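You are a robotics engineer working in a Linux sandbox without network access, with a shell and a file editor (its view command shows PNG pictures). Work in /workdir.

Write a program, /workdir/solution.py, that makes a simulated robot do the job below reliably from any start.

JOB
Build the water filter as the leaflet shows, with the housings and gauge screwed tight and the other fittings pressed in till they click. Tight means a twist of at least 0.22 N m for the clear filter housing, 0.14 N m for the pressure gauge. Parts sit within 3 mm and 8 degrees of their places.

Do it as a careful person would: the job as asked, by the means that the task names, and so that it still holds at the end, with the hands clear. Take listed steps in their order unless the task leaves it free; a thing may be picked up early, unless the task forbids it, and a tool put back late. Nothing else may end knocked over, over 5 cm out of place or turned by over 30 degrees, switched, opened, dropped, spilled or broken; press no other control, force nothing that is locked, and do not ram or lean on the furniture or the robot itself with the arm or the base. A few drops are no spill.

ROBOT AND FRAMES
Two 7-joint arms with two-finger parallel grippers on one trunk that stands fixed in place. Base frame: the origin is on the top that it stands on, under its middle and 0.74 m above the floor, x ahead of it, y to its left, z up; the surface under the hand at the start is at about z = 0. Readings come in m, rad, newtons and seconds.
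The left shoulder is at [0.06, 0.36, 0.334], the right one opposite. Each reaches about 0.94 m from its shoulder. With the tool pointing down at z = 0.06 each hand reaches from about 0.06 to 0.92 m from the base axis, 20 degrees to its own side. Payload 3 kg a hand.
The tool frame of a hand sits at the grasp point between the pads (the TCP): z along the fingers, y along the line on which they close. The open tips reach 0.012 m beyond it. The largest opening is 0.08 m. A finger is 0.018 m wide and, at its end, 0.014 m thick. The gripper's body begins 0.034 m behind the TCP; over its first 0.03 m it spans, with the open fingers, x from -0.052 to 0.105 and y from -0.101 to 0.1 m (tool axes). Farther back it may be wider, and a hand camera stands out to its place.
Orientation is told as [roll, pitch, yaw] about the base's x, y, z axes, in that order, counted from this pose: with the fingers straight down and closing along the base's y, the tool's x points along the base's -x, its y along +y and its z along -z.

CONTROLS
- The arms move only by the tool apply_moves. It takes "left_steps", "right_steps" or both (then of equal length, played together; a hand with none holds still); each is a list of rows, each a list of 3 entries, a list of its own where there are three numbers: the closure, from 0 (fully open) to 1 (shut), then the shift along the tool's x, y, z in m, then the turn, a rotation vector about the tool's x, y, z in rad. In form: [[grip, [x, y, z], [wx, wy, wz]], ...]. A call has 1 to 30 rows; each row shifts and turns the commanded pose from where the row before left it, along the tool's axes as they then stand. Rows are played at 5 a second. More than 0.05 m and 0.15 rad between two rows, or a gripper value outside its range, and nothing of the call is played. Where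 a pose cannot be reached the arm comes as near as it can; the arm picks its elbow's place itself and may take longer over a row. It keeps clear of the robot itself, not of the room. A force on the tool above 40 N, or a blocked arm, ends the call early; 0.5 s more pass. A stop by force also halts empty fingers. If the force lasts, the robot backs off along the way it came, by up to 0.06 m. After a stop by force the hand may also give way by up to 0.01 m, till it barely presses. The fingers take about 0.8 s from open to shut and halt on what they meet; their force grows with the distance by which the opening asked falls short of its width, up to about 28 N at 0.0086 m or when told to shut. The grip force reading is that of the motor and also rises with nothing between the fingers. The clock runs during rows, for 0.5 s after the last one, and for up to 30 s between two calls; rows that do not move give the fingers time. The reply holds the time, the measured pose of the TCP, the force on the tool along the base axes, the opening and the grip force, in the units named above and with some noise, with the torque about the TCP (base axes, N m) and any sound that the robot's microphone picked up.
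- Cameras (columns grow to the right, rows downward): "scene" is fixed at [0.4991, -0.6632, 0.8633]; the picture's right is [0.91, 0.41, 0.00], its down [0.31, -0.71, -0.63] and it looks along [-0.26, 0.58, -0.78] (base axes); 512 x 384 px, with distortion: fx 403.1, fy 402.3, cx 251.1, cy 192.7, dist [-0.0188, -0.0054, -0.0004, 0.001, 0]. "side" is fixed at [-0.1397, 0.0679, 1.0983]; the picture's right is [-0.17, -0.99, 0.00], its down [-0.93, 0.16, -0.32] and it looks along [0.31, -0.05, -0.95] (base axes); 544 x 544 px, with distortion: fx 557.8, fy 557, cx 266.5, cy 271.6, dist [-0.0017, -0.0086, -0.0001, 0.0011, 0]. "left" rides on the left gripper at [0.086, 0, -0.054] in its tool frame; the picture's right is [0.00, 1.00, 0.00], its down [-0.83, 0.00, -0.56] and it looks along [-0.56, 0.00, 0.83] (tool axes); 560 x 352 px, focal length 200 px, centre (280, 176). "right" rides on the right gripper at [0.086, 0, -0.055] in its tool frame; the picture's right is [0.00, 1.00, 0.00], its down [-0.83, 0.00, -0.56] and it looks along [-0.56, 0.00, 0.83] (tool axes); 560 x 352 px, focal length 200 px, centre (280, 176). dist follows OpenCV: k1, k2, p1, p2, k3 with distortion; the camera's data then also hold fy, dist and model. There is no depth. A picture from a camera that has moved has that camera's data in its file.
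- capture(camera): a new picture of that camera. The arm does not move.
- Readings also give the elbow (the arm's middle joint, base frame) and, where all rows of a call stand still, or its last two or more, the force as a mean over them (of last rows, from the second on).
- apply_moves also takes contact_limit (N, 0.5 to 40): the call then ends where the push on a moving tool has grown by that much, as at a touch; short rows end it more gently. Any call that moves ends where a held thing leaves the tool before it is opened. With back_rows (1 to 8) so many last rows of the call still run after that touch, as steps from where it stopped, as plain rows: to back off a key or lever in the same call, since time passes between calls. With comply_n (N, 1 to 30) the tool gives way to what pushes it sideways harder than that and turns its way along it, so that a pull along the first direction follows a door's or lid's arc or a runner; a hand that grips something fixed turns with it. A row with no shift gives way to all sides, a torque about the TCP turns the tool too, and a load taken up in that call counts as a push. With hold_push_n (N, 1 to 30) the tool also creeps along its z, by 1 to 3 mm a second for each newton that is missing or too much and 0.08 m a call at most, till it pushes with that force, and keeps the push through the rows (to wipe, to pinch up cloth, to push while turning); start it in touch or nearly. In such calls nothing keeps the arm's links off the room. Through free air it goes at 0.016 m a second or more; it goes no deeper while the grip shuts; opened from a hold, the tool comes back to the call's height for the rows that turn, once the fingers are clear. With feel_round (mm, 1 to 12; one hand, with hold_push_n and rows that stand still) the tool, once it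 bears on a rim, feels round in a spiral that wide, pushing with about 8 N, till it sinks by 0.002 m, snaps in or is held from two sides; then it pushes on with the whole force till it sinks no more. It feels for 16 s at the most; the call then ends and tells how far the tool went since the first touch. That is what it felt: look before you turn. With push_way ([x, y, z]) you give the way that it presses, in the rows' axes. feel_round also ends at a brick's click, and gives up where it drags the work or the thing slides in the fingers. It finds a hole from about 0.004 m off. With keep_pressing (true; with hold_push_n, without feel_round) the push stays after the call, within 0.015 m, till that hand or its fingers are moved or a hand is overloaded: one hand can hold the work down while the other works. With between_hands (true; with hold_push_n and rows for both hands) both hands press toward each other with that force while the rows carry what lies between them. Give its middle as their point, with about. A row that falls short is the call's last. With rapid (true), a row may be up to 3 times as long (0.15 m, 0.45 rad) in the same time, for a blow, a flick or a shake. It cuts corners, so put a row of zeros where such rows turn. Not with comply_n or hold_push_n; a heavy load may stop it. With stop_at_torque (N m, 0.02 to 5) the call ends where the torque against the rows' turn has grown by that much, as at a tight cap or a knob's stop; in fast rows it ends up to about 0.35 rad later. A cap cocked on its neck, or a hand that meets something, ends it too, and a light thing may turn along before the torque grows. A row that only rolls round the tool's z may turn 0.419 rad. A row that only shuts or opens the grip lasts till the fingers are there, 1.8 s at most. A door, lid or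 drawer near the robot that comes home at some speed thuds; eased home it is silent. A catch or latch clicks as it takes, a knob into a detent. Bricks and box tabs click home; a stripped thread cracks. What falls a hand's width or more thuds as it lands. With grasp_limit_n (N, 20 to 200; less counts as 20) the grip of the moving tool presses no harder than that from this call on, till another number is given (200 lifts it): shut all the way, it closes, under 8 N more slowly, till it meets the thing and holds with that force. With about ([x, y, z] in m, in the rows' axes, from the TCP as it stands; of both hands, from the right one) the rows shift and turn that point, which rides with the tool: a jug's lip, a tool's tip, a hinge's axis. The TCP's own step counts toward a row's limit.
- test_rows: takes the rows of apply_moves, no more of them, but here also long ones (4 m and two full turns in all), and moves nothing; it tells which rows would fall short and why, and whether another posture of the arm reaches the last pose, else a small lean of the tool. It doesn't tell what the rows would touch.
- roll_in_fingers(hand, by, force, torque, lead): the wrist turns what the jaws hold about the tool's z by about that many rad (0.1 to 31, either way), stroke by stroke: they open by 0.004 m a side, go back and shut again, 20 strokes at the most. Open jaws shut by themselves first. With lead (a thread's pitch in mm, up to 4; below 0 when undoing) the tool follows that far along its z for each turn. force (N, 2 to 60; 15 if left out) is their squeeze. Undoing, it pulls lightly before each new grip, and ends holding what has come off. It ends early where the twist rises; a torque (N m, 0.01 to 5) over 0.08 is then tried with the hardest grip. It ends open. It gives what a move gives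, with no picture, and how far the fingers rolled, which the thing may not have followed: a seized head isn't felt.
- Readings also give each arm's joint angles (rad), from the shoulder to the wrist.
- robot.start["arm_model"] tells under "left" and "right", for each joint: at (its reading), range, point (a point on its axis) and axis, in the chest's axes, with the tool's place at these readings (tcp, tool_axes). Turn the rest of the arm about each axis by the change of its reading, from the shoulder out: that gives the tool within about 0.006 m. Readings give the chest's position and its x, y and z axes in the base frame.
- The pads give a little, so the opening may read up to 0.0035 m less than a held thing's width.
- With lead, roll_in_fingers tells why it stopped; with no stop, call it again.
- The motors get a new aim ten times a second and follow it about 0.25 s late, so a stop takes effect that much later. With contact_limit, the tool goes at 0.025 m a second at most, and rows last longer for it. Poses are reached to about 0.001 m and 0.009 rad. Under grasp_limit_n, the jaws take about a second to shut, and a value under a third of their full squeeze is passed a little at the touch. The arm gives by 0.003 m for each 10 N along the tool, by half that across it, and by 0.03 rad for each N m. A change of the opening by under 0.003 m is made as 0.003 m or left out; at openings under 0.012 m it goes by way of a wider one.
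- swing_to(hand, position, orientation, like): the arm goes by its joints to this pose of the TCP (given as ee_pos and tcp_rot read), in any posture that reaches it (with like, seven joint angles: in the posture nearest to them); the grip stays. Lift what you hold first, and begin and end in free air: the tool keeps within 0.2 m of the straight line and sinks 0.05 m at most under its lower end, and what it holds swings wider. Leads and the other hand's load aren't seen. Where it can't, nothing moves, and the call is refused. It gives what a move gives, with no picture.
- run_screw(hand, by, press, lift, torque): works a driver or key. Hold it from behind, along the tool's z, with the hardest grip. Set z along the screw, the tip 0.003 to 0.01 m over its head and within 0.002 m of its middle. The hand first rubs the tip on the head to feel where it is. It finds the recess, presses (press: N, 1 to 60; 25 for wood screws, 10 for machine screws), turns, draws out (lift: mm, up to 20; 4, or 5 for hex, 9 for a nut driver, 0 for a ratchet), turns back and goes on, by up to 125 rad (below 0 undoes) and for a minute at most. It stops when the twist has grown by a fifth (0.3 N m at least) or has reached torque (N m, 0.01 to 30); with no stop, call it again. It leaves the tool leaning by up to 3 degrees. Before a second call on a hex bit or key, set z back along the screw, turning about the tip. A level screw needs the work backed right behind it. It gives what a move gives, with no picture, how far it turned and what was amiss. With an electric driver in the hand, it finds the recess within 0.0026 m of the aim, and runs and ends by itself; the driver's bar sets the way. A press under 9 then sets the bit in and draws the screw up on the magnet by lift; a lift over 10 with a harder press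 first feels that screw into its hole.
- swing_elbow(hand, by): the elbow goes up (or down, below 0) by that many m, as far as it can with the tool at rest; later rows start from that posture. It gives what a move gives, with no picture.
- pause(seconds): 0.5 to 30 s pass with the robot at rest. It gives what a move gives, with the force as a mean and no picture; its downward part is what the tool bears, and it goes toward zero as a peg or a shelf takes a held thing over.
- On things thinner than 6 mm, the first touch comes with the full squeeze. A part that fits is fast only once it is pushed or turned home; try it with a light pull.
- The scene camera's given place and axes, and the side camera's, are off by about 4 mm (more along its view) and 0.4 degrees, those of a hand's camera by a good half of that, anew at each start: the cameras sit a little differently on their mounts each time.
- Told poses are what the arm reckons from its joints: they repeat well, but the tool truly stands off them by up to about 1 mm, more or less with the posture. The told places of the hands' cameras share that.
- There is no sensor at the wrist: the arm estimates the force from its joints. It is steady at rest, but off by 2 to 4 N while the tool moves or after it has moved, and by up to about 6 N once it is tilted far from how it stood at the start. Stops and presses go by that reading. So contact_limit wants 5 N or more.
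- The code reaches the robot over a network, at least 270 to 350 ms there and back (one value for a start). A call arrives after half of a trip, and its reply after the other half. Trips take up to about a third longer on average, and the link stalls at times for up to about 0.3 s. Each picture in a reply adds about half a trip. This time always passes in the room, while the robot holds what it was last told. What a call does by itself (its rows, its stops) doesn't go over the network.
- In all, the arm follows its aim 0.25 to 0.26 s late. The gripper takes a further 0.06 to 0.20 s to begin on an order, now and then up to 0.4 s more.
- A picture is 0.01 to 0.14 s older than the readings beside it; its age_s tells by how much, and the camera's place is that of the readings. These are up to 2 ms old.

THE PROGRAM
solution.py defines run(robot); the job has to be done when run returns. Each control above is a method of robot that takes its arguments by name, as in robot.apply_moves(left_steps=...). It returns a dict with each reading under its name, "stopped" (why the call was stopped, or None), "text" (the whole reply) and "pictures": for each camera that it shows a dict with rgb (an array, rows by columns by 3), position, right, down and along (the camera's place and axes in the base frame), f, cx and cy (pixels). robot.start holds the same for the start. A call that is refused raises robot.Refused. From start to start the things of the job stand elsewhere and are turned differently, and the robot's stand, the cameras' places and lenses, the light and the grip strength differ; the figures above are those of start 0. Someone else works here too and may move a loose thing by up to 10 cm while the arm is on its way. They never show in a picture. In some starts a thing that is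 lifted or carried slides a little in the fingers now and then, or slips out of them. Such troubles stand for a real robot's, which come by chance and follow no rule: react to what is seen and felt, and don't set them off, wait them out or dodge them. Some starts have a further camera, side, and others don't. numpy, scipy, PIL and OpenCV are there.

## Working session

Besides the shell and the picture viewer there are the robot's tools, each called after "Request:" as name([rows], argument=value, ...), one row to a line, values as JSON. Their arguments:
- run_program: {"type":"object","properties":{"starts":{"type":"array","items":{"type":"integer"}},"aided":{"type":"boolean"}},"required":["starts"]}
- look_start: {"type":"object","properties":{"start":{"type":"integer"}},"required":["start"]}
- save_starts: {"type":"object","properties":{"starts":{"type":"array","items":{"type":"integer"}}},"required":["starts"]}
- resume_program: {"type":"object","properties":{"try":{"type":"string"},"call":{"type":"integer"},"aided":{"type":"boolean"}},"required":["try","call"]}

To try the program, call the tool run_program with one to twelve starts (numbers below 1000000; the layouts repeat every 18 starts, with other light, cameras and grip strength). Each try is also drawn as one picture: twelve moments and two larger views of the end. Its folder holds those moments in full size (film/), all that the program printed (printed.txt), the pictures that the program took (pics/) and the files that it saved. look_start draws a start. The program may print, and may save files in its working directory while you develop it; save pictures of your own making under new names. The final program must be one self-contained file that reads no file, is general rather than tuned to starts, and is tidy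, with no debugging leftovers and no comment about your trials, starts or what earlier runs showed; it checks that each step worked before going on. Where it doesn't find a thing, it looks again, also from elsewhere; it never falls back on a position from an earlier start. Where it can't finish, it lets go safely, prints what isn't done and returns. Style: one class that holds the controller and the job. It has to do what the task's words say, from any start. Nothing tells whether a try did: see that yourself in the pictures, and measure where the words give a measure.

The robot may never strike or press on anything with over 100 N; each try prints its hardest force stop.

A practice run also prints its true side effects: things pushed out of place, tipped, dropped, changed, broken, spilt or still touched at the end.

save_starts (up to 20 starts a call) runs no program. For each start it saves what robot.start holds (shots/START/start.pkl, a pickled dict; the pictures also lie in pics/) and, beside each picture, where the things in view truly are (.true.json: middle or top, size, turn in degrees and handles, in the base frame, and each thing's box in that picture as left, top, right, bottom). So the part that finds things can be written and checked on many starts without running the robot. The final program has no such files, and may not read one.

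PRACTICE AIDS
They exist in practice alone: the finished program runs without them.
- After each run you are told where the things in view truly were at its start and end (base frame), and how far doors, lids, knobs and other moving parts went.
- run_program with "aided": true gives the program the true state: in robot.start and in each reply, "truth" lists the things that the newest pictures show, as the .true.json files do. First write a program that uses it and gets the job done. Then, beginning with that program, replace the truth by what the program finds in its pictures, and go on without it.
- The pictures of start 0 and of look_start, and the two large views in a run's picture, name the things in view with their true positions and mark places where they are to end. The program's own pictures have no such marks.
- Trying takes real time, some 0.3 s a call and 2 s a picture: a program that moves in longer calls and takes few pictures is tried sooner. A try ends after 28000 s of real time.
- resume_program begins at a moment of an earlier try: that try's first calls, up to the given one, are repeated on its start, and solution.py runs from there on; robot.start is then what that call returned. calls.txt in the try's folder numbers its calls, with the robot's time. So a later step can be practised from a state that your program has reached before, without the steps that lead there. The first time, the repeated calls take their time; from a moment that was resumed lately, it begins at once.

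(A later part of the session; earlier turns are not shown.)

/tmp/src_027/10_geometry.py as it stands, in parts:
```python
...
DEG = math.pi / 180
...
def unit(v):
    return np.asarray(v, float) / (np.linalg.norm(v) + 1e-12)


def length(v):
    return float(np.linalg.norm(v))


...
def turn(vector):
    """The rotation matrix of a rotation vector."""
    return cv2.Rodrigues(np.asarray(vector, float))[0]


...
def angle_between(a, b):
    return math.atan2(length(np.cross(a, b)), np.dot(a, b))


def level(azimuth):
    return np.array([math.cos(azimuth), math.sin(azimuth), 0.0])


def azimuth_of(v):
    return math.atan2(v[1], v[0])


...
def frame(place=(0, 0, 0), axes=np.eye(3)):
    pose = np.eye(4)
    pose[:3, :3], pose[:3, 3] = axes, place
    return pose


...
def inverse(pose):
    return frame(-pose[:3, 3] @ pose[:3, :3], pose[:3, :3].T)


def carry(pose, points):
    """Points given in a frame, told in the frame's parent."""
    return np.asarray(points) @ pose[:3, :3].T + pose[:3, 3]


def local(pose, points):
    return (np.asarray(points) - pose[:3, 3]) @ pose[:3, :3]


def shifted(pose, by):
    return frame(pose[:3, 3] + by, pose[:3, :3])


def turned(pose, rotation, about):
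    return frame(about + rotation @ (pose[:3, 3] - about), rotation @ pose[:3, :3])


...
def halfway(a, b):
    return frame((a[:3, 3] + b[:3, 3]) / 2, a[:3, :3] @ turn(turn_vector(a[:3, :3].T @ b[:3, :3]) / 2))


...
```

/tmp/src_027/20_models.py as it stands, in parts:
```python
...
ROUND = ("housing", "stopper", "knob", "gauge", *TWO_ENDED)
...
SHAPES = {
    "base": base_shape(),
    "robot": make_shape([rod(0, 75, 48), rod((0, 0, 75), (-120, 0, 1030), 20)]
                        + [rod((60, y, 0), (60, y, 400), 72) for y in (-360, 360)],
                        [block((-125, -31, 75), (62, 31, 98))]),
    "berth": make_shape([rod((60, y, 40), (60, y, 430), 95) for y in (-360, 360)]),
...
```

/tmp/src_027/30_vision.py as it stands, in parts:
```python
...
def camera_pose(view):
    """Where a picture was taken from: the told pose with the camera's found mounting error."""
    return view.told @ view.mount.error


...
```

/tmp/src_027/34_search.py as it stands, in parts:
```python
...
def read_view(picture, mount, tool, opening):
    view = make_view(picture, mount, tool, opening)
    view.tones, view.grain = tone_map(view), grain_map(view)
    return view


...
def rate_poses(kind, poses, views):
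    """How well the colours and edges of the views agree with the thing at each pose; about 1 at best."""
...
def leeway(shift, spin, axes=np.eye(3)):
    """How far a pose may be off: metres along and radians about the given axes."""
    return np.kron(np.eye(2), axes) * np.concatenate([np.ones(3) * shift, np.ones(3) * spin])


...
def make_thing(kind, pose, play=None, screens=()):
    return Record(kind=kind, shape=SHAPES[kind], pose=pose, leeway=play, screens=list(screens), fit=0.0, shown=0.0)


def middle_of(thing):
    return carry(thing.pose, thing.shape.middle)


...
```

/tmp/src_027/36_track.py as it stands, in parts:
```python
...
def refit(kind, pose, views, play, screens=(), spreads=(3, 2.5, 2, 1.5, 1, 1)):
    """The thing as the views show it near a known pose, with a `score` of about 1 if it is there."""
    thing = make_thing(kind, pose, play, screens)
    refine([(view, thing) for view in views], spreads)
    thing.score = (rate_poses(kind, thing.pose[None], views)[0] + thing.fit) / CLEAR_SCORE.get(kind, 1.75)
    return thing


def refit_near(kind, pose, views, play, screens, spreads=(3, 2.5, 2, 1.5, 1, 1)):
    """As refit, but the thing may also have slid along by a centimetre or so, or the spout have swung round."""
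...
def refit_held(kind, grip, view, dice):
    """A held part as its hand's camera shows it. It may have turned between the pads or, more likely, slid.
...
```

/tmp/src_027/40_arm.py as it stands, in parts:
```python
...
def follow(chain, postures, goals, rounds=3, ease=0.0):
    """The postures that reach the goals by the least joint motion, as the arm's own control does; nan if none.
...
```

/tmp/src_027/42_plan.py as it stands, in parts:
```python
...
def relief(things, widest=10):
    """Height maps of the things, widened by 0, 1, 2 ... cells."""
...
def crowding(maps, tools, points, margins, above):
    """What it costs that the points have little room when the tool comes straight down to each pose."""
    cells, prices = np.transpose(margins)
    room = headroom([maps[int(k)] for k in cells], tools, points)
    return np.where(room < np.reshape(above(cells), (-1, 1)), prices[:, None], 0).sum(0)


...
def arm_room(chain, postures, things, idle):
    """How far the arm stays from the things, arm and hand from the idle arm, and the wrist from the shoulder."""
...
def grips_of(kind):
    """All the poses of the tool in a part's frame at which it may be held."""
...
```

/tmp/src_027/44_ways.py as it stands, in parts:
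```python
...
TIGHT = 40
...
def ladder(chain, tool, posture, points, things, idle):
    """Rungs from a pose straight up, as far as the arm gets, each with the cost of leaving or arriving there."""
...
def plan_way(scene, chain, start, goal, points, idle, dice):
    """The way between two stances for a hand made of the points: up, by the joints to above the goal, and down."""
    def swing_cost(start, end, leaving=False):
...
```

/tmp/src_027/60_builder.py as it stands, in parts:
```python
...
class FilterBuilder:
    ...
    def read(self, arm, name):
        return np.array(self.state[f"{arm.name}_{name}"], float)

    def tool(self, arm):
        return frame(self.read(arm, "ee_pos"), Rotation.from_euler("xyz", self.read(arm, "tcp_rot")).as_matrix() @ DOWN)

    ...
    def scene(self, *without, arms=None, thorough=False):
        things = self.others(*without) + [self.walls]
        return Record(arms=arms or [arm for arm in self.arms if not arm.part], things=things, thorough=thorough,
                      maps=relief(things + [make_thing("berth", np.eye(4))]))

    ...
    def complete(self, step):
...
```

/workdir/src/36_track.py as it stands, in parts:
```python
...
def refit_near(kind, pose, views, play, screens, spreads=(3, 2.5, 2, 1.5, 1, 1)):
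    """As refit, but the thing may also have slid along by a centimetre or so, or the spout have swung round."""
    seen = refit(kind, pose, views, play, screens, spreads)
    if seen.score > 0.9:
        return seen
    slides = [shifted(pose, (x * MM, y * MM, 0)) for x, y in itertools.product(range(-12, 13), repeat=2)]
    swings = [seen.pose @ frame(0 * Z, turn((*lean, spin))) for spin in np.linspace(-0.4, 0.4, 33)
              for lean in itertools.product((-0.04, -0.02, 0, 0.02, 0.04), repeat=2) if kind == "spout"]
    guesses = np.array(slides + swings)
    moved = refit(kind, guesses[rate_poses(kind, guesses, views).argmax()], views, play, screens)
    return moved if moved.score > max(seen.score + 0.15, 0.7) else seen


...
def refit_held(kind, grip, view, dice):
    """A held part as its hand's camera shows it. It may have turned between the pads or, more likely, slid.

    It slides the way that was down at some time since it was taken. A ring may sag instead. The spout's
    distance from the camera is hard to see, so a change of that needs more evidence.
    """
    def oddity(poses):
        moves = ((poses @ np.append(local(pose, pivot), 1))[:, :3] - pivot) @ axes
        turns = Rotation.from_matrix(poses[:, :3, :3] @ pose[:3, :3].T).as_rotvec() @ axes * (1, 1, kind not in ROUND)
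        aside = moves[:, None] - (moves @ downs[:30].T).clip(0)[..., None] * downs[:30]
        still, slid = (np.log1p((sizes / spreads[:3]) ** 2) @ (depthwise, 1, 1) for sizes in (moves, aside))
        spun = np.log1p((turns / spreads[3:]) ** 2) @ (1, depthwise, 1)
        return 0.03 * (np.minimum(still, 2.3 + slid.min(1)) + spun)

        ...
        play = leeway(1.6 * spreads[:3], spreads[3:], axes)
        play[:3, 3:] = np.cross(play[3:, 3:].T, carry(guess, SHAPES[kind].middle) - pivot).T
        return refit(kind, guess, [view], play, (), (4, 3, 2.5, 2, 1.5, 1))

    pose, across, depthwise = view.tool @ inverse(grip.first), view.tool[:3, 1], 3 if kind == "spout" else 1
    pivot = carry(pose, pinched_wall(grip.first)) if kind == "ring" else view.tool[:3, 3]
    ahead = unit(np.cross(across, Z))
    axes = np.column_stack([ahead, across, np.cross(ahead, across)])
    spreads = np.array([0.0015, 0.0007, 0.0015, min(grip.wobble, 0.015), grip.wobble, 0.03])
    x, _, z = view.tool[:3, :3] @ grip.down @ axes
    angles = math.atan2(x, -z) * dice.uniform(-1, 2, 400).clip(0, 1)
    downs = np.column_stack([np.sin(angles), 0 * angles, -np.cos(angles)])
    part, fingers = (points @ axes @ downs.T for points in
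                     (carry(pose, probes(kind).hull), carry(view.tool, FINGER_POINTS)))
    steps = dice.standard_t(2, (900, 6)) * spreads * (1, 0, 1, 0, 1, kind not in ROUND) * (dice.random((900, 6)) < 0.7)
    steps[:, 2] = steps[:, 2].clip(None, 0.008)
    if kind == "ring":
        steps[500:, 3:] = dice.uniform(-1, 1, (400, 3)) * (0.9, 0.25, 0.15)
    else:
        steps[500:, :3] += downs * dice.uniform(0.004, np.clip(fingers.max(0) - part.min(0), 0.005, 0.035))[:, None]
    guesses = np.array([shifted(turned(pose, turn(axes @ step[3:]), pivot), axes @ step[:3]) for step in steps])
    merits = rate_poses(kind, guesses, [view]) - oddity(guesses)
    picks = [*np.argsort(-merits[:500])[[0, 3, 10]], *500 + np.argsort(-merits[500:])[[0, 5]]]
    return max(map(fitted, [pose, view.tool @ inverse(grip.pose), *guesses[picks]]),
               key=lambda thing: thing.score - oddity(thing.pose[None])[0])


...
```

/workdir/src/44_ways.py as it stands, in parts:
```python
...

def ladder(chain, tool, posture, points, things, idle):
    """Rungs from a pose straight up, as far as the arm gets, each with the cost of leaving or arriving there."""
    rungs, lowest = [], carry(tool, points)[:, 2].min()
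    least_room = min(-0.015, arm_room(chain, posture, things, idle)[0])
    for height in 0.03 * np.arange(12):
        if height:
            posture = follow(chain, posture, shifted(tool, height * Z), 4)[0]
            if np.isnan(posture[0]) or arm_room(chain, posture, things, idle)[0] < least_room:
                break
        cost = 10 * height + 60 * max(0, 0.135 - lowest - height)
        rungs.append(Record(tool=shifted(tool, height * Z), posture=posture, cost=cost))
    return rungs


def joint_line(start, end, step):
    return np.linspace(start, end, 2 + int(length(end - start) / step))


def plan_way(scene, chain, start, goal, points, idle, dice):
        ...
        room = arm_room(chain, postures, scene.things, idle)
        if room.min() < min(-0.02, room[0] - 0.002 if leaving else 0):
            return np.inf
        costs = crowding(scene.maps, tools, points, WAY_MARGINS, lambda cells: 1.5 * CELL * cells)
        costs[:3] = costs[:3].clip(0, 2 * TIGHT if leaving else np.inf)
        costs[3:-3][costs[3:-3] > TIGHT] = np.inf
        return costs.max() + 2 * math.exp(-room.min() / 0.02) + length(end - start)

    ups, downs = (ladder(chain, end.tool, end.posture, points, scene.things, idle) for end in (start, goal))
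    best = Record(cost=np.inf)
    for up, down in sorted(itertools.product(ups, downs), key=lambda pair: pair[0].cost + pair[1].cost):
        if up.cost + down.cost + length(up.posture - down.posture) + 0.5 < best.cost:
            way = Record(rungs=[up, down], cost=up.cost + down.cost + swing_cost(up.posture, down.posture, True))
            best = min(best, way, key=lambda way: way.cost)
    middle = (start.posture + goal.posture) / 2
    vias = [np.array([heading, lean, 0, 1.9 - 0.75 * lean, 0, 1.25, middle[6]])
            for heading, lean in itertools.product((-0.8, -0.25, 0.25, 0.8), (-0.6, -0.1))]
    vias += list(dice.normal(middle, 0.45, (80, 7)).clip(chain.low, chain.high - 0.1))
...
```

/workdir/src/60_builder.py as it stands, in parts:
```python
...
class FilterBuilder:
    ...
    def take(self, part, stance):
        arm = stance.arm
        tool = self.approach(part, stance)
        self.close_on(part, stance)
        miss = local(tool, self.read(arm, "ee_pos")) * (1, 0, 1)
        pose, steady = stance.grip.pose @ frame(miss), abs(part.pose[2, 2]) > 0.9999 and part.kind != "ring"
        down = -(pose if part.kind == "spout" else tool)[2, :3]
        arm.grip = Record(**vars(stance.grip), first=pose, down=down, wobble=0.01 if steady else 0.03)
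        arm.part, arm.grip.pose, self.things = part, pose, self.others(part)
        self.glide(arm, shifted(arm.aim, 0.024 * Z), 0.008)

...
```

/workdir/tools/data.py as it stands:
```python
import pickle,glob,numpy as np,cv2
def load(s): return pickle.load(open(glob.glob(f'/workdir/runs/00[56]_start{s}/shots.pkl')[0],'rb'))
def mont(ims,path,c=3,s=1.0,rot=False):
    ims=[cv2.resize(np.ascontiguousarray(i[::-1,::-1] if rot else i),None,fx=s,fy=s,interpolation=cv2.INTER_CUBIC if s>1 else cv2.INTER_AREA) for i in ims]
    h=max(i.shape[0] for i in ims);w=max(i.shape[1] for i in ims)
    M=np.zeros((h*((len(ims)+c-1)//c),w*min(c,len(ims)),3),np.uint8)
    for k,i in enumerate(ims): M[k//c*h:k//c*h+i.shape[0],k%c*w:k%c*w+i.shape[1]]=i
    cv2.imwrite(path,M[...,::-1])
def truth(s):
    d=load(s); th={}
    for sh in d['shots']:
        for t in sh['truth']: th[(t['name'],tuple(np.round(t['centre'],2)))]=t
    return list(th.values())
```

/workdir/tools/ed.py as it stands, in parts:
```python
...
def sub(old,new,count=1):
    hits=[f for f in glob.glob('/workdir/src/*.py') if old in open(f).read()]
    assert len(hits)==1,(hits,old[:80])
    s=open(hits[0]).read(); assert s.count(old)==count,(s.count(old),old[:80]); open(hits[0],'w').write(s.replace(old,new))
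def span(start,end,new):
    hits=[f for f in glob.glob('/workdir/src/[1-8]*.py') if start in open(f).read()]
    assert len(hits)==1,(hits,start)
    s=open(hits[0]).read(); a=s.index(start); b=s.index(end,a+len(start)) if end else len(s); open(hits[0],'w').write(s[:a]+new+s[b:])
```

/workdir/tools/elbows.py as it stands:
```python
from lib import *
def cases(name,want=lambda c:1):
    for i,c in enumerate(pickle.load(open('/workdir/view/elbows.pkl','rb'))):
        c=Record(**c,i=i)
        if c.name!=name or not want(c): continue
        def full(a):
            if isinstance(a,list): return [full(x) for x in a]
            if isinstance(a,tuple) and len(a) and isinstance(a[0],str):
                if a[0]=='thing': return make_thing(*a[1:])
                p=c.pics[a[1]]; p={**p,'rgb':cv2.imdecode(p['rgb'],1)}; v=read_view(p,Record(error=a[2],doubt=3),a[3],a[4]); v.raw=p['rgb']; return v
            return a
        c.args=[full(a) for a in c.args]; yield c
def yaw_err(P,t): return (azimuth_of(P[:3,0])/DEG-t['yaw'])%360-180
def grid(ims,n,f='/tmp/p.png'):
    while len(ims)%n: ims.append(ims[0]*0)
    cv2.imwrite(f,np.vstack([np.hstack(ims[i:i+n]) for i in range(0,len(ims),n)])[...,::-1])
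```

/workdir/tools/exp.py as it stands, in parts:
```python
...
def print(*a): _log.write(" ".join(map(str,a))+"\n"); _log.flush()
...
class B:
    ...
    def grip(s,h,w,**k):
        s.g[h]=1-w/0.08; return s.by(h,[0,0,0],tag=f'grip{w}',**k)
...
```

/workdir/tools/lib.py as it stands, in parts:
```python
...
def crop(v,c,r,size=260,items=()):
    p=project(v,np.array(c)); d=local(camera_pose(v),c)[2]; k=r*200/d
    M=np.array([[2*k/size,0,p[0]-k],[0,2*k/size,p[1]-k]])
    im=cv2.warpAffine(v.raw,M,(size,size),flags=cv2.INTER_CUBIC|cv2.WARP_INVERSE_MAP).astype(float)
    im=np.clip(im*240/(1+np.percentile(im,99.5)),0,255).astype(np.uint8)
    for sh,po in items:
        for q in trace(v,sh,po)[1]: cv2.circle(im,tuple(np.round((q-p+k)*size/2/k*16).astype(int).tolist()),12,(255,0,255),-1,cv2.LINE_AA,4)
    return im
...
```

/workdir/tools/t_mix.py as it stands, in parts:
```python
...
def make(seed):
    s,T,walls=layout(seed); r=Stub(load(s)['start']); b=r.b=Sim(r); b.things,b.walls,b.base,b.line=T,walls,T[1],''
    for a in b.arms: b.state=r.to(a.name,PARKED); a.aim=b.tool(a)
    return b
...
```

```bash
cd /workdir/tools; export OMP_NUM_THREADS=1; grep -n "RESTING_PLAY" ../src/*; grep -n "def halfway" -A5 ../src/*; cat ed.py; cat > /tmp/a.py <<'E'
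from ed import *
sub('''    """As refit, but the thing may also have slid along by a centimetre or so, or the spout have swung round."""
    seen = refit(kind, pose, views, play, screens, spreads)
''','''    """As refit, but the thing may also have slid along by a centimetre or so, or elbow and spout have swung round."""
    starts = [pose]
    if kind == "elbow":
        starts += [turned(pose, turn(spin * Z), pose[:3, 3]) for spin in (-0.15, 0.15)]
        play = play + leeway(0, 0.17 * Z)
    seen = max((refit(kind, start, views, play, screens, spreads) for start in starts), key=lambda seen: seen.score)
''')
sub('''    distance from the camera is hard to see, so a change of that needs more evidence.
''','''    distance from the camera is hard to see, so a change of that needs more evidence. Which way the elbow
    points shows only from above.
''')
sub('''    spreads = np.array([0.0015, 0.0007, 0.0015, min(grip.wobble, 0.015), grip.wobble, 0.03])
''','''    spin = 0.015 + 0.15 * unit(camera_pose(view)[:3, 3] - pivot)[2] ** 2 if kind == "elbow" else 0.03
    spreads = np.array([0.0015, 0.0007, 0.0015, min(grip.wobble, 0.015), grip.wobble, spin])
''')
sub('''    return max(map(fitted, [pose, view.tool @ inverse(grip.pose), *guesses[picks]]),
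''','''    swung = [turned(pose, turn(side * spin * Z), pivot) for side in (-0.6, 0.6) if kind == "elbow"]
    return max(map(fitted, [pose, view.tool @ inverse(grip.pose), *guesses[picks], *swung]),
''')
sub('''        miss = local(tool, self.read(arm, "ee_pos")) * (1, 0, 1)
        pose, steady = stance.grip.pose @ frame(miss), abs(part.pose[2, 2]) > 0.9999 and part.kind != "ring"
''','''        pose = stance.grip.pose if part.kind in ROUND else halfway(stance.grip.pose, inverse(part.pose) @ tool)
        pose = pose @ frame(local(tool, self.read(arm, "ee_pos")) * (1, 0, 1))
        steady = abs(part.pose[2, 2]) > 0.9999 and part.kind != "ring"
''')
E
python < /tmp/a.py
cat > /tmp/a.py <<'E'
from elbows import *
import json
np.set_printoptions(precision=1,suppress=True)
E=[yaw_err(refit_held(*c.args).pose,c.true) for c in cases('refit_held',lambda c:c.true['tilt']<25 and hasattr(c.args[1],'down'))]
print('held',len(E),np.percentile(np.abs(E),[50,90,97,100]))
E=[(yaw_err(refit_near(*c.args).pose,c.true)) for c in cases('refit_near',lambda c:c.true['tilt']<25 and c.by=='approach' and length(carry(c.args[1],SHAPES['elbow'].middle)-c.true['centre'])<0.012)]
print('near',len(E),np.percentile(np.abs(E),[50,90,97,100]))
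# the failed try's own pictures
c=[c for c in cases('refit_held',lambda c:c.run=='028_start197')][-1]; v0=c.args[2]; K=inverse(v0.told)@v0.tool; ims=[]
for n in (369,371,385,387):
    p=json.load(open(f'/workdir/runs/027_start197/pics/{n}_left.json')); p['rgb']=cv2.imread(f'/workdir/runs/027_start197/pics/{n}_left.png')[...,::-1].copy()
    T=frame(p['position'],Rotation.from_matrix(np.column_stack([p[k] for k in ('right','down','along')])).as_matrix())@K
    v=read_view(p,v0.mount,T,0.0364); v.raw=p['rgb']
    gs=[g for g in grips_of('elbow') if g.width>0.03 and (T@inverse(g.pose))[2,2]>0.99]
    g=max(gs,key=lambda g:rate_poses('elbow',(T@inverse(g.pose))[None],[v])[0]); G=Record(**vars(g),first=g.pose,down=-T[2,:3],wobble=0.01 if n>380 else 0.03)
    t=refit_held('elbow',G,v,np.random.default_rng(0)); print(n,azimuth_of((T@inverse(g.pose))[:3,0])/DEG-180,azimuth_of(t.pose[:3,0])/DEG-180,t.score)
    ims.append(crop(v,middle_of(t),0.028,400,[(t.shape,t.pose)]))
grid(ims,4)
E
python < /tmp/a.py; cat t_mix.py mixview.py
```

```text
../src/36_track.py:4:RESTING_PLAY = leeway((0.003, 0.003, 0.0003), 0.03)
../src/60_builder.py:314:                    seen = refit_near(thing.kind, thing.pose, clear, RESTING_PLAY, screens)
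../src/60_builder.py:371:            seen = refit_near(part.kind, part.pose, views, RESTING_PLAY, self.others(part))
../src/10_geometry.py:105:def halfway(a, b):
../src/10_geometry.py-106-    return frame((a[:3, 3] + b[:3, 3]) / 2, a[:3, :3] @ turn(turn_vector(a[:3, :3].T @ b[:3, :3]) / 2))
../src/10_geometry.py-107-
../src/10_geometry.py-108-
../src/10_geometry.py-109-def between(a, b, step=0.045, angle=0.135):
../src/10_geometry.py-110-    """Evenly spaced poses from a (left out) to b."""
import glob
def sub(old,new,count=1):
    hits=[f for f in glob.glob('/workdir/src/*.py') if old in open(f).read()]
    assert len(hits)==1,(hits,old[:80])
    s=open(hits[0]).read(); assert s.count(old)==count,(s.count(old),old[:80]); open(hits[0],'w').write(s.replace(old,new))
def span(start,end,new):
    hits=[f for f in glob.glob('/workdir/src/[1-8]*.py') if start in open(f).read()]
    assert len(hits)==1,(hits,start)
    s=open(hits[0]).read(); a=s.index(start); b=s.index(end,a+len(start)) if end else len(s); open(hits[0],'w').write(s[:a]+new+s[b:])
held 118 [0.6 3.1 4.1 5.6]
near 76 [0.4 1.4 2.  8.9]
369 -150.194623134685 -141.92535676390227 1.0548167673225597
371 -150.09865168628744 -141.3699356407644 0.9828788942897003
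385 -27.46724496458222 -23.799621250701875 0.853651195257819
387 -27.946287249773178 -30.45884042072157 0.8472427750160207
"""t_mix.py seeds : whole job by planner + ways on made-up layouts (kinematic stub)"""
import sys,time,lib
from t_drop import *
def layout(seed):
    d=np.random.default_rng(seed); s=int(d.integers(18)); _,T=setup(s); walls=T.pop(); robot=T.pop()
    ox=round((walls.pose[0,3]-.632)/.05)*.05; g=[t for t in T if t.kind=='grey board'][0]; gx=.265+ox; gy=round((g.pose[1,3]-.025)/.05)*.05+.025
    F=[t for t in T if t.kind in FURNITURE[1:]]; T=[robot]+F
    def fits(t,gap,flat=True):
        H=relief(T+[walls],gap)[gap]; pts=carry(t.pose,np.vstack([probes(t.kind).hull,t.shape.points])); h=H[tuple(cells_of(pts).T)]
        return h.max() if h.max()<(.001 if t.kind=='base' else .009) and (np.ptp(h)<.001 or not flat) else None
    while 1:
        yaw=d.choice([0,180,0,180,90,-90])+d.normal(0,14); t=make_thing('base',frame((gx-.035+d.normal(0,.025),gy-.31+d.normal(0,.018),0),turn(yaw*DEG*Z)))
        if fits(t,1) is not None: T.insert(1,t); break
    B={t.kind[0]:t for t in F if 'board' in t.kind}; T+=[t for t in setup(s)[1] if t.kind in('ring','spout')]
    for kind in ['housing']*3+['cream','black','green','elbow','stopper','gauge','knob']:
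        lie=d.random()<{'housing':.35,'elbow':1,'stopper':.15,'gauge':.12,'knob':.15}.get(kind,.1); P=B['g' if kind in lib.GREY_BOARD_PARTS else 'b'].pose
        for k in range(999):
            R=rest_axes(kind,d) if lie else turn(d.uniform(0,7)*Z)
            if kind=='housing' and R[2,2]<-.5: continue
            p=carry(P,d.uniform(-1,1,3)*(.12+.07*(lie and SHAPES[kind].reach>.04)))*(1,1,0); t=make_thing(kind,frame(p-R@SHAPES[kind].middle*(1,1,0),R)); h=fits(t,2)
            if h is not None: t.pose=shifted(t.pose,(h-foot_of(kind,t.pose))*Z); T.append(t); break
    return s,T,walls
class Stub:
    class Refused(Exception): pass
    def __init__(s,start): s.start={**start,'pictures':{},'text':'','stopped':None}
    def to(s,h,q,op=None):
        T=joint_frames(s.b.arms[h=='right'].chain,q)[0,7]; r=s.start=dict(s.start); r[h+'_joint angles']=q; r[h+'_ee_pos']=T[:3,3]; r[h+'_tcp_rot']=roll_pitch_yaw(T[:3,:3]@DOWN); r['text']=''
        if op is not None: a=s.b.arms[h=='right']; r[h+'_opening']=max(op,a.grip.width if a.part else 0)
        return r
    def swing_to(s,hand,like,**k): return s.to(hand,np.array(like))
    def apply_moves(s,**k):
        h='left' if 'left_steps' in k else 'right'; c=s.b.arms[h=='right'].chain; q=np.array(s.start[h+'_joint angles']); T=joint_frames(c,q)[0,7]
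        for g,a,w in k[h+'_steps']:
            T=T@frame(a,turn(w)); n=follow(Record(**{**vars(c),'low':c.low-.06,'high':c.high+.06}),q,T,5)[0]
            if np.isnan(n[0]): return {**s.to(h,q),'text':'out of reach'}
            q=n
        return s.to(h,q,.08*(1-g))
class Sim(FB):
    def at(b,st): b.travel(st); b.glide(st.arm,st.tool)
    def take(b,part,st):
        b.at(st); a=st.arm; a.part,a.grip,b.things=part,Record(**vars(st.grip)),b.others(part); b.play(a,[0]); b.glide(a,shifted(a.aim,.024*Z)); b.line+='A'*st.grip.unsure
    def put(b,st,step):
        b.at(st); part=st.arm.part; part.pose=st.part
        if not st.depth and not st.final: part.pose=shifted(part.pose,-Z*((foot_of(part.kind,part.pose)+.0005)%.008-.0005))
        if st.final: step.part,step.done=part,part.kind not in lib.TIGHT_TWIST; part.pose=b.seated_pose(step)
        else: b.line+='>' if step and part.kind==step.kind else '(%s)'%part.kind[:2]
        b.let_go(st.arm,st.opening)
    def approach(b,part,st): b.at(st); step=b.step_of(part); step.done,step.run=True,lib.THREAD_RUN; part.pose=b.seated_pose(step); b.line+='s%.0f'%(st.sweep/DEG) if st.sweep<1.5 else ''; raise RuntimeError('')
    def find_again(b,t): b.missing=[m for m in b.missing if m is not t]; b.things.append(t); b.found_last=t
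    def advance(b,step,n):
        b.line+=' '+step.kind[:2]+':' if not n else ''
        try: FB.advance(b,step,n)
        except RuntimeError as e:
            b.line+='' if not str(e) else 'n' if 'where it was' in str(e) else 'w' if 'free way' in str(e) else 'j' if 'through' in str(e) else '[%s]'%str(e)[9:24]
            if n>12: raise LookupError(e)
            raise
def make(seed):
    s,T,walls=layout(seed); r=Stub(load(s)['start']); b=r.b=Sim(r); b.things,b.walls,b.base,b.line=T,walls,T[1],''
    for a in b.arms: b.state=r.to(a.name,PARKED); a.aim=b.tool(a)
    return b
if __name__=='__main__':
  import re
  for seed in eval(sys.argv[1]):
    b=make(seed); t0=time.time()
    for step in b.steps:
        try: b.complete(step)
        except LookupError as e:
            b.line+='XXXX'; p=([a.part for a in b.arms if a.part]+b.loose_parts(step.kind)+b.missing+[step.part])[0]; b.things=b.others(p)+[p]; b.missing=[]; step.part=p; step.run=lib.THREAD_RUN; p.pose=b.seated_pose(step)
            for a in b.arms: a.part=None; b.state=b.robot.to(a.name,PARKED); a.aim=b.tool(a)
    print(seed,(b.base.pose[:2,3]*1000).round().astype(int),round(azimuth_of(b.base.pose[:3,0])/DEG),re.sub(r' (..:|el:>)(?= |$)','',b.line),'%.0fs'%(time.time()-t0),flush=True)
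"""mixview.py seed,step ... : runs t_mix up to a step, pickles, top view -> /tmp/p.png"""
import sys,os
from t_mix import *; from data import mont
def upto(seed,n,cache=True):
    b=make(seed)
    for st in b.steps[:n]:
        st.part=max(b.loose_parts(st.kind),key=lambda t:-lib.hardship(b.scene(t),t)) if st.kind==b.steps[n].kind else b.loose_parts(st.kind)[0]; st.done=True; st.run=lib.THREAD_RUN; st.part.pose=b.seated_pose(st)
    return b,b.steps[n],b.loose_parts(b.steps[n].kind)[0]
if __name__=='__main__':
  ims=[]
  for a in sys.argv[1:]:
    b,step,part=upto(*eval(a)); H=relief(b.others(part)+[b.walls],0)[0]; O=relief([part,make_thing(part.kind,b.seat(step,2))],0)[0]
    im=cv2.applyColorMap(np.uint8(np.sqrt(H.clip(0,.3)/.3)*255),cv2.COLORMAP_TURBO)[...,::-1].copy(); im[O>0]=255
    ims.append(cv2.putText(cv2.resize(im[70:580,180:960][::-1,::-1],None,fx=.7,fy=.7),a+' '+part.kind,(4,16),0,.6,(255,255,255),2))
  mont(ims,'/tmp/p.png',3)
```

View /tmp/p.png

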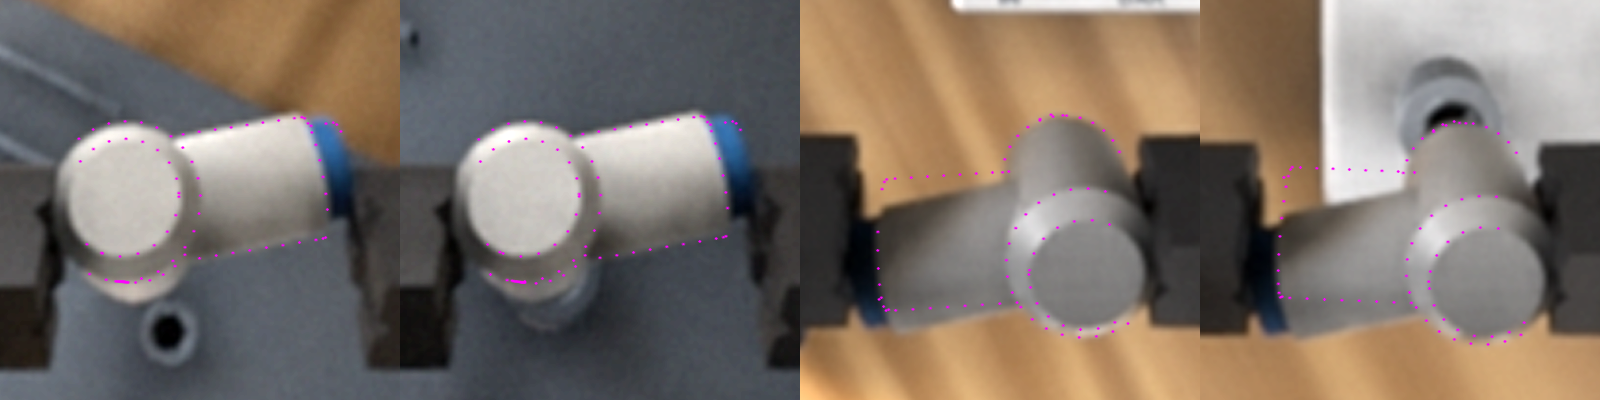

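```bash
cd /workdir/tools; export OMP_NUM_THREADS=1; cat > /tmp/b.py <<'E'
from ed import *
sub('''    swung = [turned(pose, turn(side * spin * Z), pivot) for side in (-0.6, 0.6) if kind == "elbow"]
''','''    swung = [turned(pose, turn(times * spin * Z), about) for times in (-1.5, -0.7, 0.7, 1.5)
             for about in (pivot, pose[:3, 3]) if kind == "elbow"]
''')
E
python < /tmp/b.py; sed -i "s/^E=\[(yaw_err(refit_near(\*c.args).pose,c.true)) for/E=[(yaw_err(refit_near(*c.args).pose,c.true),c.run,c.call,c.true['tilt'],yaw_err(c.args[1],c.true)) for/; s/^print('near'.*/print([e for e in E if abs(e[0])>2])/" /tmp/a.py; python < /tmp/a.py
```

```text
held 118 [0.6 3.1 4.  5.7]
[(-8.941327842244561, '020_start104', 336, 0, -4.023683731692046), (-2.0601939584319098, '023_start108', 373, 0, -1.0089880467848502), (-2.212086336794414, '026_start189', 117, 0, -3.8199034580398177)]
369 -150.194623134685 -141.82334809230323 1.0633297993567004
371 -150.09865168628744 -141.43615145783136 0.9837719048968406
385 -27.46724496458222 -17.065006658884926 0.9754884044966596
387 -27.946287249773178 -16.51046489622081 1.0192912181232237
```

View /tmp/p.png

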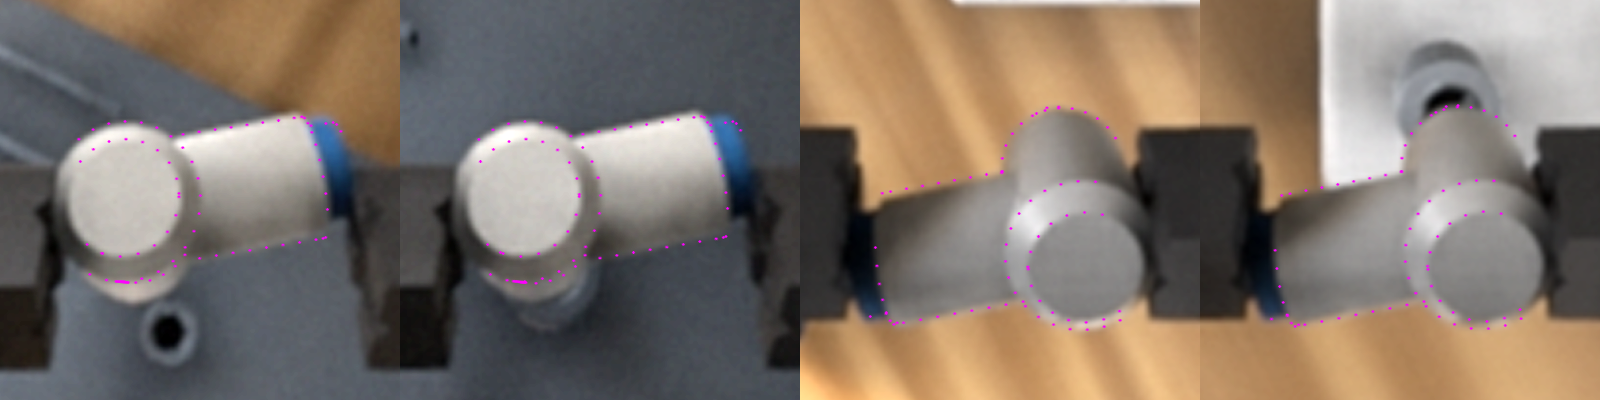

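```bash
cd /workdir/tools; export OMP_NUM_THREADS=1; cat > /tmp/a.py <<'E'
from t_mix import *
import os
np.set_printoptions(precision=2,suppress=True,linewidth=200)
pw=lib.plan_way
class Stop(BaseException): pass
def pw2(scene,chain,start,goal,points,idle,dice):
    w=pw(scene,chain,start,goal,points,idle,dice)
    if w.cost==np.inf:
        ups,downs=(lib.ladder(chain,e.tool,e.posture,points,scene.things,idle) for e in (start,goal))
        print(b.line[-20:],goal.arm.name,'held' if goal.arm.part else '')
        for e,L in ((start,ups),(goal,downs)):
            print('  ',e.tool[:3,3],'tilt%.0f'%(angle_between(e.tool[:3,2],-Z)/DEG),'q',e.posture,'rungs',len(L),'room',np.array([lib.arm_room(chain,r.posture,scene.things,idle)[0] for r in L])*100,'crowd',lib.crowding(scene.maps,np.array([r.tool for r in L]),points,lib.WAY_MARGINS,lambda c:1.5*lib.CELL*c))
        N[0]+=1
        pickle.dump(([(t.kind,t.pose) for t in scene.things],chain,Record(tool=start.tool,posture=start.posture),Record(tool=goal.tool,posture=goal.posture),points,idle),open(f'/tmp/way_{seed}_{N[0]}.pkl','wb'))
        if N[0]>2: raise Stop
    return w
lib.plan_way=pw2
for seed in eval(os.environ['S']):
    b=make(seed); N=[0]; print('seed',seed)
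    try:
        for st in b.steps: b.complete(st)
    except (Stop,LookupError): pass
print(b.arms[0].chain.low,b.arms[0].chain.high)
E
S="19,23" python < /tmp/a.py > /tmp/a.txt 2>&1 & S="24,108" python < /tmp/a.py; wait; cat /tmp/a.txt; cat ../src/40_arm.py
```

```text
seed 24
l:> ga:s60 st: kn:>> left held
   [0.38 0.28 0.05] tilt30 q [ 0.08  0.19  0.05  2.73  1.01  0.6  -2.74] rungs 12 room [4.5 4.5 4.5 4.5 4.5 4.5 4.5 4.5 4.5 4.5 4.5 4.5] crowd [0. 0. 0. 0. 0. 0. 0. 0. 0. 0. 0. 0.]
   [0.19 0.11 0.05] tilt60 q [-0.94  1.07  0.98  2.86  2.41  0.3  -1.09] rungs 3 room [ 1.57  1.57 -0.36] crowd [49.  3.  0.]
:> ga:s60 st: kn:>>w left held
   [0.38 0.28 0.05] tilt30 q [ 0.08  0.19  0.05  2.73  1.01  0.6  -2.74] rungs 12 room [4.5 4.5 4.5 4.5 4.5 4.5 4.5 4.5 4.5 4.5 4.5 4.5] crowd [0. 0. 0. 0. 0. 0. 0. 0. 0. 0. 0. 0.]
   [0.19 0.11 0.05] tilt60 q [-0.94  1.07  0.98  2.86  2.41  0.3  -1.09] rungs 3 room [ 1.57  1.57 -0.36] crowd [49.  3.  0.]
> ga:s60 st: kn:>>ww left held
   [0.38 0.28 0.05] tilt30 q [ 0.08  0.19  0.05  2.73  1.01  0.6  -2.74] rungs 12 room [4.5 4.5 4.5 4.5 4.5 4.5 4.5 4.5 4.5 4.5 4.5 4.5] crowd [0. 0. 0. 0. 0. 0. 0. 0. 0. 0. 0. 0.]
   [0.19 0.11 0.05] tilt60 q [-0.94  1.07  0.98  2.86  2.41  0.3  -1.09] rungs 3 room [ 1.57  1.57 -0.36] crowd [49.  3.  0.]
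seed 108
el:> ga:s45 st:> kn: left 
   [ 0.23 -0.06  0.1 ] tilt60 q [ 1.54  0.46 -0.04  2.22 -0.93  1.28 -0.44] rungs 12 room [ 0.53 -0.45 -0.49 -0.49 -0.49 -0.49 -0.49 -0.49 -0.22  1.19  1.34  0.18] crowd [3. 0. 0. 0. 0. 0. 0. 0. 0. 0. 0. 0.]
   [ 0.25 -0.39  0.02] tilt15 q [ 0.73  1.52  1.15  0.98 -1.03  1.14 -1.19] rungs 6 room [ 2.16  0.76 -0.22 -0.69 -0.6  -1.11] crowd [49.  3.  3.  0.  0.  0.]
l:> ga:s45 st:> kn:w right held
   [ 0.25 -0.39  0.05] tilt30 q [ 1.28  0.19 -1.41  2.98  0.65  0.73 -0.14] rungs 1 room [2.53] crowd [9.]
   [ 0.24 -0.12  0.06] tilt30 q [ 0.92  0.07 -0.    2.86 -2.53  0.34 -0.24] rungs 3 room [4.5 4.5 4.5] crowd [inf  3.  0.]
:> ga:s45 st:> kn:ww right held
   [ 0.25 -0.39  0.05] tilt30 q [ 1.28  0.19 -1.41  2.98  0.65  0.73 -0.14] rungs 1 room [2.53] crowd [9.]
   [ 0.24 -0.12  0.06] tilt30 q [ 0.21  0.08  0.7   2.89 -2.16  0.43 -0.38] rungs 3 room [4.5  4.5  4.48] crowd [49.  3.  0.]
[-2.76 -1.63 -2.76  0.85 -2.76 -0.48 -3.55] [2.76 1.63 2.76 2.97 2.76 3.02 1.98]
seed 19
 el:> ga:s30 st: kn: right held
   [ 0.27 -0.48  0.05] tilt17 q [ 1.06  0.27 -1.33  2.97  0.66  0.5  -0.96] rungs 1 room [4.45] crowd [0.]
   [0.36 0.13 0.03] tilt15 q [ 1.21  0.61 -0.19  2.14 -0.43  0.3  -1.67] rungs 12 room [4.5 4.5 4.5 4.5 4.5 4.5 4.5 4.5 4.5 4.5 4.5 4.5] crowd [49.  0.  0.  0.  0.  0.  0.  0.  0.  0.  0.  0.]
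el:> ga:s30 st: kn:w right held
   [ 0.27 -0.48  0.05] tilt17 q [ 1.06  0.27 -1.33  2.97  0.66  0.5  -0.96] rungs 1 room [4.45] crowd [0.]
   [0.37 0.13 0.03] tilt15 q [0.94 0.67 0.04 1.93 0.3  0.71 0.73] rungs 12 room [4.5 4.5 4.5 4.5 4.5 4.5 4.5 4.5 4.5 4.5 4.5 4.5] crowd [49.  0.  0.  0.  0.  0.  0.  0.  0.  0.  0.  0.]
l:> ga:s30 st: kn:ww right held
   [ 0.27 -0.48  0.05] tilt17 q [ 1.06  0.27 -1.33  2.97  0.66  0.5  -0.96] rungs 1 room [4.45] crowd [0.]
   [0.38 0.3  0.03] tilt15 q [ 1.15  0.94 -0.    1.46 -0.39  0.67 -1.69] rungs 5 room [ 4.5   2.86  1.45  0.44 -0.09] crowd [49.  0.  0.  0.  0.]
seed 23
ho: ho: ho: el:> ga: left 
   [0.45 0.46 0.46] tilt8 q [-0.25 -0.6   0.    2.35  0.    1.25  0.  ] rungs 11 room [4.5 4.5 4.5 4.5 4.5 4.5 4.5 4.5 4.5 4.5 4.5] crowd [0. 0. 0. 0. 0. 0. 0. 0. 0. 0. 0.]
   [ 0.33 -0.42  0.04] tilt30 q [ 1.27  1.16 -0.    1.09 -0.65  0.59  1.23] rungs 3 room [ 0.11  0.09 -0.54] crowd [49. 49. 49.]
o: ho: ho: el:> ga:w right held
   [ 0.33 -0.42  0.07] tilt60 q [-2.28  0.99  1.14  2.9   2.18  0.21 -0.77] rungs 2 room [3.38 3.38] crowd [9. 9.]
   [ 0.18 -0.03  0.07] tilt60 q [-0.57  0.84  1.13  2.84  2.63  0.54 -0.83] rungs 3 room [4.5  4.5  2.79] crowd [49.  0.  0.]
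: ho: ho: el:> ga:ww right held
   [ 0.33 -0.42  0.07] tilt60 q [-2.28  0.99  1.14  2.9   2.18  0.21 -0.77] rungs 2 room [3.38 3.38] crowd [9. 9.]
   [0.26 0.32 0.05] tilt60 q [0.98 1.01 0.14 1.41 1.11 1.1  0.84] rungs 12 room [ 4.5   4.5   4.5   4.5   2.94  2.17  2.35  2.66  2.78  2.43  1.97 -1.  ] crowd [inf  3.  0.  0.  0.  0.  0.  0.  0.  0.  0.  0.]
[-2.76 -1.63 -2.76  0.85 -2.76 -0.48 -3.55] [2.76 1.63 2.76 2.97 2.76 3.02 1.98]


# ------------------------------------------------------------- kinematics

EASY_POSTURE = np.array([0, 0.1, 0, 2.3, 0, 0.7, 0])
TIGHTEST_ELBOW = 2.97
# The ways in which the wrist may be bent and the elbow swung out, the usual ones first.
POSTURE_STYLES = ((1, 0), (-1, 0), (1, -0.7), (1, 0.7), (-1, -0.7), (-1, 0.7), (1, -1.15), (1, 1.15))


def make_chain(model, chest):
    """The fixed steps between an arm's joints, each of which turns about its own z."""
    steps, before = [], inverse(chest)
    for point, axis, at in zip(model["point"], model["axis"], model["at"]):
        joint = frame(point, turn_onto(Z, unit(axis)))
        steps.append(inverse(before) @ joint @ frame(axes=turn(-at * Z)))
        before = joint
    tool = frame(model["tcp"], Rotation.from_matrix(np.transpose(model["tool_axes"])).as_matrix())
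    low, high = np.transpose(model["range"]) + [[0.1], [-0.1]]
    low[3], high[3] = 0.85, TIGHTEST_ELBOW
    return Record(steps=steps, tip=inverse(before) @ tool, low=low, high=high, shoulder=(steps[0] @ steps[1])[:3, 3])


def joint_frames(chain, postures):
    """For each posture, the frames of the seven joints and of the tool."""
    postures = np.atleast_2d(postures)
    spins = np.tile(np.eye(4), postures.shape + (1, 1))
    spins[..., 0, 0] = spins[..., 1, 1] = np.cos(postures)
    spins[..., 1, 0] = np.sin(postures)
    spins[..., 0, 1] = -spins[..., 1, 0]
    frames = [chain.steps[0] @ spins[:, 0]]
    for k in range(1, 7):
        frames.append(frames[-1] @ chain.steps[k] @ spins[:, k])
    return np.stack(frames + [frames[-1] @ chain.tip], 1)


def follow(chain, postures, goals, rounds=3, ease=0.0):
    """The postures that reach the goals by the least joint motion, as the arm's own control does; nan if none.

    With `ease`, the elbow also settles toward standing upright over the line from shoulder to wrist.
    """
    postures = np.array(postures, float, ndmin=2)
    live = np.isfinite(postures).all(1)
    angles, goals = postures[live], np.reshape(goals, (-1, 4, 4))[live]
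    for left in range(rounds * live.any(), 0, -1):
        frames = joint_frames(chain, angles)
        axes, tool = frames[:, :7, :3, 2], frames[:, 7]
        rates = np.concatenate([np.cross(axes, tool[:, None, :3, 3] - frames[:, :7, :3, 3]), axes], 2)
        spin = Rotation.from_matrix(goals[:, :3, :3] @ tool[:, :3, :3].transpose(0, 2, 1)).as_rotvec()
        error = np.hstack([goals[:, :3, 3] - tool[:, :3, 3], spin])
        drift = -ease * (left > 2) * angles * (0, 0, 1, 0, 0, 0, 0)
        wanted = error - np.einsum("nji,nj->ni", rates, drift)
        push = np.linalg.solve(rates.transpose(0, 2, 1) @ rates + 1e-5 * np.eye(6), wanted[..., None])
        step = drift + (rates @ push)[..., 0]
        size = np.abs(step).max(1, keepdims=True)
        angles = angles + step / np.maximum(1, size / 0.5)
        reached = (size[:, 0] < 0.02) & np.all((chain.low - 0.03 < angles) & (angles < chain.high + 0.03), 1)
        postures[live] = np.where(reached[:, None], angles, np.nan)
    return postures


def postures_for(chain, goals, bend=1, swivel=0.0):
    """Postures that reach the goals with the wrist bent one way (1) or the other (-1); nan if none."""
    def aim(joint, have, want):
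        frames = joint_frames(chain, postures)
        axis = frames[:, joint, :3, 2]
        have, want = np.cross(axis, have(frames)), np.cross(axis, want)
        postures[:, joint] += np.arctan2(np.sum(np.cross(have, want) * axis, 1), np.sum(have * want, 1))

    folds = np.linspace(3.0, 0.5, 26)
    spans = joint_frames(chain, np.outer(folds, np.eye(7)[3]))[:, 4, :3, 3] - chain.shoulder
    wrist = goals[:, :3, 3] - 0.207 * goals[:, :3, 2] - chain.shoulder
    postures = np.tile(EASY_POSTURE * (1, 1, 1, 1, 1, bend, 1) + swivel * np.eye(7)[2], (len(goals), 1))
    offset = -0.088 * wrist * (1, 1, 0) / np.linalg.norm(wrist[:, :2], axis=1, keepdims=True)
    for _ in range(2):
        postures[:, 3] = np.interp(np.linalg.norm(wrist + offset, axis=1), np.linalg.norm(spans, axis=1), folds)
        for joint in (0, 1):
            aim(joint, lambda frames: frames[:, 4, :3, 3] - chain.shoulder, wrist + offset)
        for joint in (4, 5) if bend > 0 else (5,):
            aim(joint, lambda frames: frames[:, 7, :3, 2], goals[:, :3, 2])
        frames = joint_frames(chain, postures)
        offset = frames[:, 4, :3, 3] - frames[:, 7, :3, 3] + 0.207 * frames[:, 7, :3, 2]
    aim(6, lambda frames: frames[:, 7, :3, 0], goals[:, :3, 0])
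    middle = (chain.low + chain.high) / 2
    return follow(chain, wrap(postures - middle) + middle, goals, 7, ease=float(not swivel))


def posture_costs(chain, postures):
    """How awkward postures are; inf beyond the joints' ranges."""
    spare = np.minimum(postures - chain.low, chain.high - postures)
    costs = np.sum(np.exp(-spare.clip(0) / (0.2, 0.2, 0.2, 0.05, 0.3, 0.12, 0.2)), 1) * 2 + 0.15 * postures[:, 4] ** 2
    return np.where(np.all(spare > 0, 1), costs + 0.8 * postures[:, 2] ** 2, np.inf)


ARM_RADII = np.array([80, 85, 75, 70, 65, 55, 55, 60]) * MM


def arm_balls(frames):
    """Centres of balls that cover an arm from the upper arm to the last joint."""
    upper, elbow, wrist, tool = (frames[:, k, :3, 3] for k in (2, 3, 4, 7))
    forearm, side, pointing = (frames[:, k, :3, 2] for k in (4, 5, 7))
    back = forearm * np.sign(np.sum(forearm * (elbow - wrist), 1, keepdims=True))
    return np.stack([upper, elbow, wrist + 0.27 * back, wrist + 0.14 * back, wrist, wrist + 0.07 * side,
                     wrist - 0.07 * side, tool - 0.207 * pointing], 1)


def arm_thing(chain, posture):
    """An arm at rest as an obstacle for the other one, with the berth that the robot keeps round it."""
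    frames = joint_frames(chain, posture)[0]
    joints = [chain.shoulder * (1, 1, 0), *frames[[1, 2, 3, 4], :3, 3], carry(frames[7], -0.207 * Z), frames[6, :3, 3]]
    axles = [(carry(frames[k], -0.08 * Z), carry(frames[k], 0.08 * Z)) for k in (1, 3)]
    links = [rod((a + 0.07 * unit(a - b)) / MM, (b + 0.07 * unit(b - a)) / MM, 100, rims="")
             for a, b in [*zip(joints, joints[1:]), *axles]]
    hand = block((-75, -125, -130), (135, 125, 35), within=frames[7], edges=False)
    return Record(kind="arm", shape=make_shape(links, [hand], 1.0), pose=np.eye(4))
```

```bash
cd /workdir/tools; export OMP_NUM_THREADS=1; cat > /tmp/b.py <<'E'
from ed import *
span('def ladder(','def joint_line','''def ladder(chain, end, points, things, idle, slant=0.0):
    """Rungs up from a stance, as far as the arm gets, each with the cost of leaving or arriving there.

    The ladder may slant away from the shoulder.
    """
    rungs, posture, lowest = [], end.posture, carry(end.tool, points)[:, 2].min()
    least_room = min(-0.015, arm_room(chain, posture, things, idle)[0])
    for height in 0.03 * np.arange(12):
        tool = shifted(end.tool, height * (Z + slant * level(azimuth_of(end.tool[:3, 3] - chain.shoulder))))
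        if height:
            posture = follow(chain, posture, tool, 4)[0]
            if np.isnan(posture[0]) or arm_room(chain, posture, things, idle)[0] < least_room:
                break
        rungs.append(Record(tool=tool, posture=posture, cost=10 * height + 60 * max(0, 0.135 - lowest - height)))
    return rungs


''')
sub('''    ups, downs = (ladder(chain, end.tool, end.posture, points, scene.things, idle) for end in (start, goal))
''','''    ups, downs = (ladder(chain, end, points, scene.things, idle) for end in (start, goal))
    if len(ups) < 4:
        ups += itertools.takewhile(lambda up: swing_cost(start.posture, up.posture, True) < TIGHT,
                                   ladder(chain, start, points, scene.things, idle, 0.6)[1:])
''')
E
python < /tmp/b.py; cat > /tmp/b.py <<'E'
from lib import *
import glob,time
np.set_printoptions(precision=2,suppress=True,linewidth=200)
for f in sorted(glob.glob('/tmp/way_*.pkl')):
    T,chain,start,goal,points,idle=pickle.load(open(f,'rb')); T=[make_thing(*t) for t in T]; sc=Record(things=T,maps=relief(T+[make_thing('berth',np.eye(4))])); t0=time.time()
    W=[plan_way(sc,chain,start,goal,points,idle,np.random.default_rng(k)) for k in range(3)]
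    print(f,[len(ladder(chain,start,points,T,idle,s)) for s in (0,.6,-.6,1.2)],[round(w.cost,1) for w in W],[r.tool[:3,3] for r in getattr(W[0],'rungs',[])],'%.1fs'%((time.time()-t0)/3))
E
python < /tmp/b.py
```

```text
/tmp/way_108_1.pkl [12, 1, 2, 1] [inf, inf, inf] [] 0.6s
/tmp/way_108_2.pkl [1, 12, 1, 8] [inf, inf, inf] [] 0.6s
/tmp/way_108_3.pkl [1, 12, 1, 8] [inf, inf, inf] [] 0.5s
/tmp/way_19_1.pkl [1, 12, 1, 11] [inf, inf, inf] [] 1.4s
/tmp/way_19_2.pkl [1, 12, 1, 11] [inf, inf, inf] [] 1.4s
/tmp/way_19_3.pkl [1, 12, 1, 11] [inf, inf, inf] [] 0.6s
/tmp/way_23_1.pkl [11, 9, 12, 5] [inf, inf, inf] [] 0.9s
/tmp/way_23_2.pkl [2, 12, 2, 11] [inf, inf, inf] [] 0.5s
/tmp/way_23_3.pkl [2, 12, 2, 11] [inf, inf, inf] [] 0.5s
/tmp/way_24_1.pkl [12, 12, 4, 7] [np.float64(21.6), inf, inf] [array([0.38, 0.28, 0.17]), array([0.36, 0.65, 0.13]), array([0.19, 0.11, 0.11])] 0.8s
/tmp/way_24_2.pkl [12, 12, 4, 7] [np.float64(21.6), inf, inf] [array([0.38, 0.28, 0.17]), array([0.36, 0.65, 0.13]), array([0.19, 0.11, 0.11])] 0.9s
/tmp/way_24_3.pkl [12, 12, 4, 7] [np.float64(21.6), inf, inf] [array([0.38, 0.28, 0.17]), array([0.36, 0.65, 0.13]), array([0.19, 0.11, 0.11])] 0.8s
```

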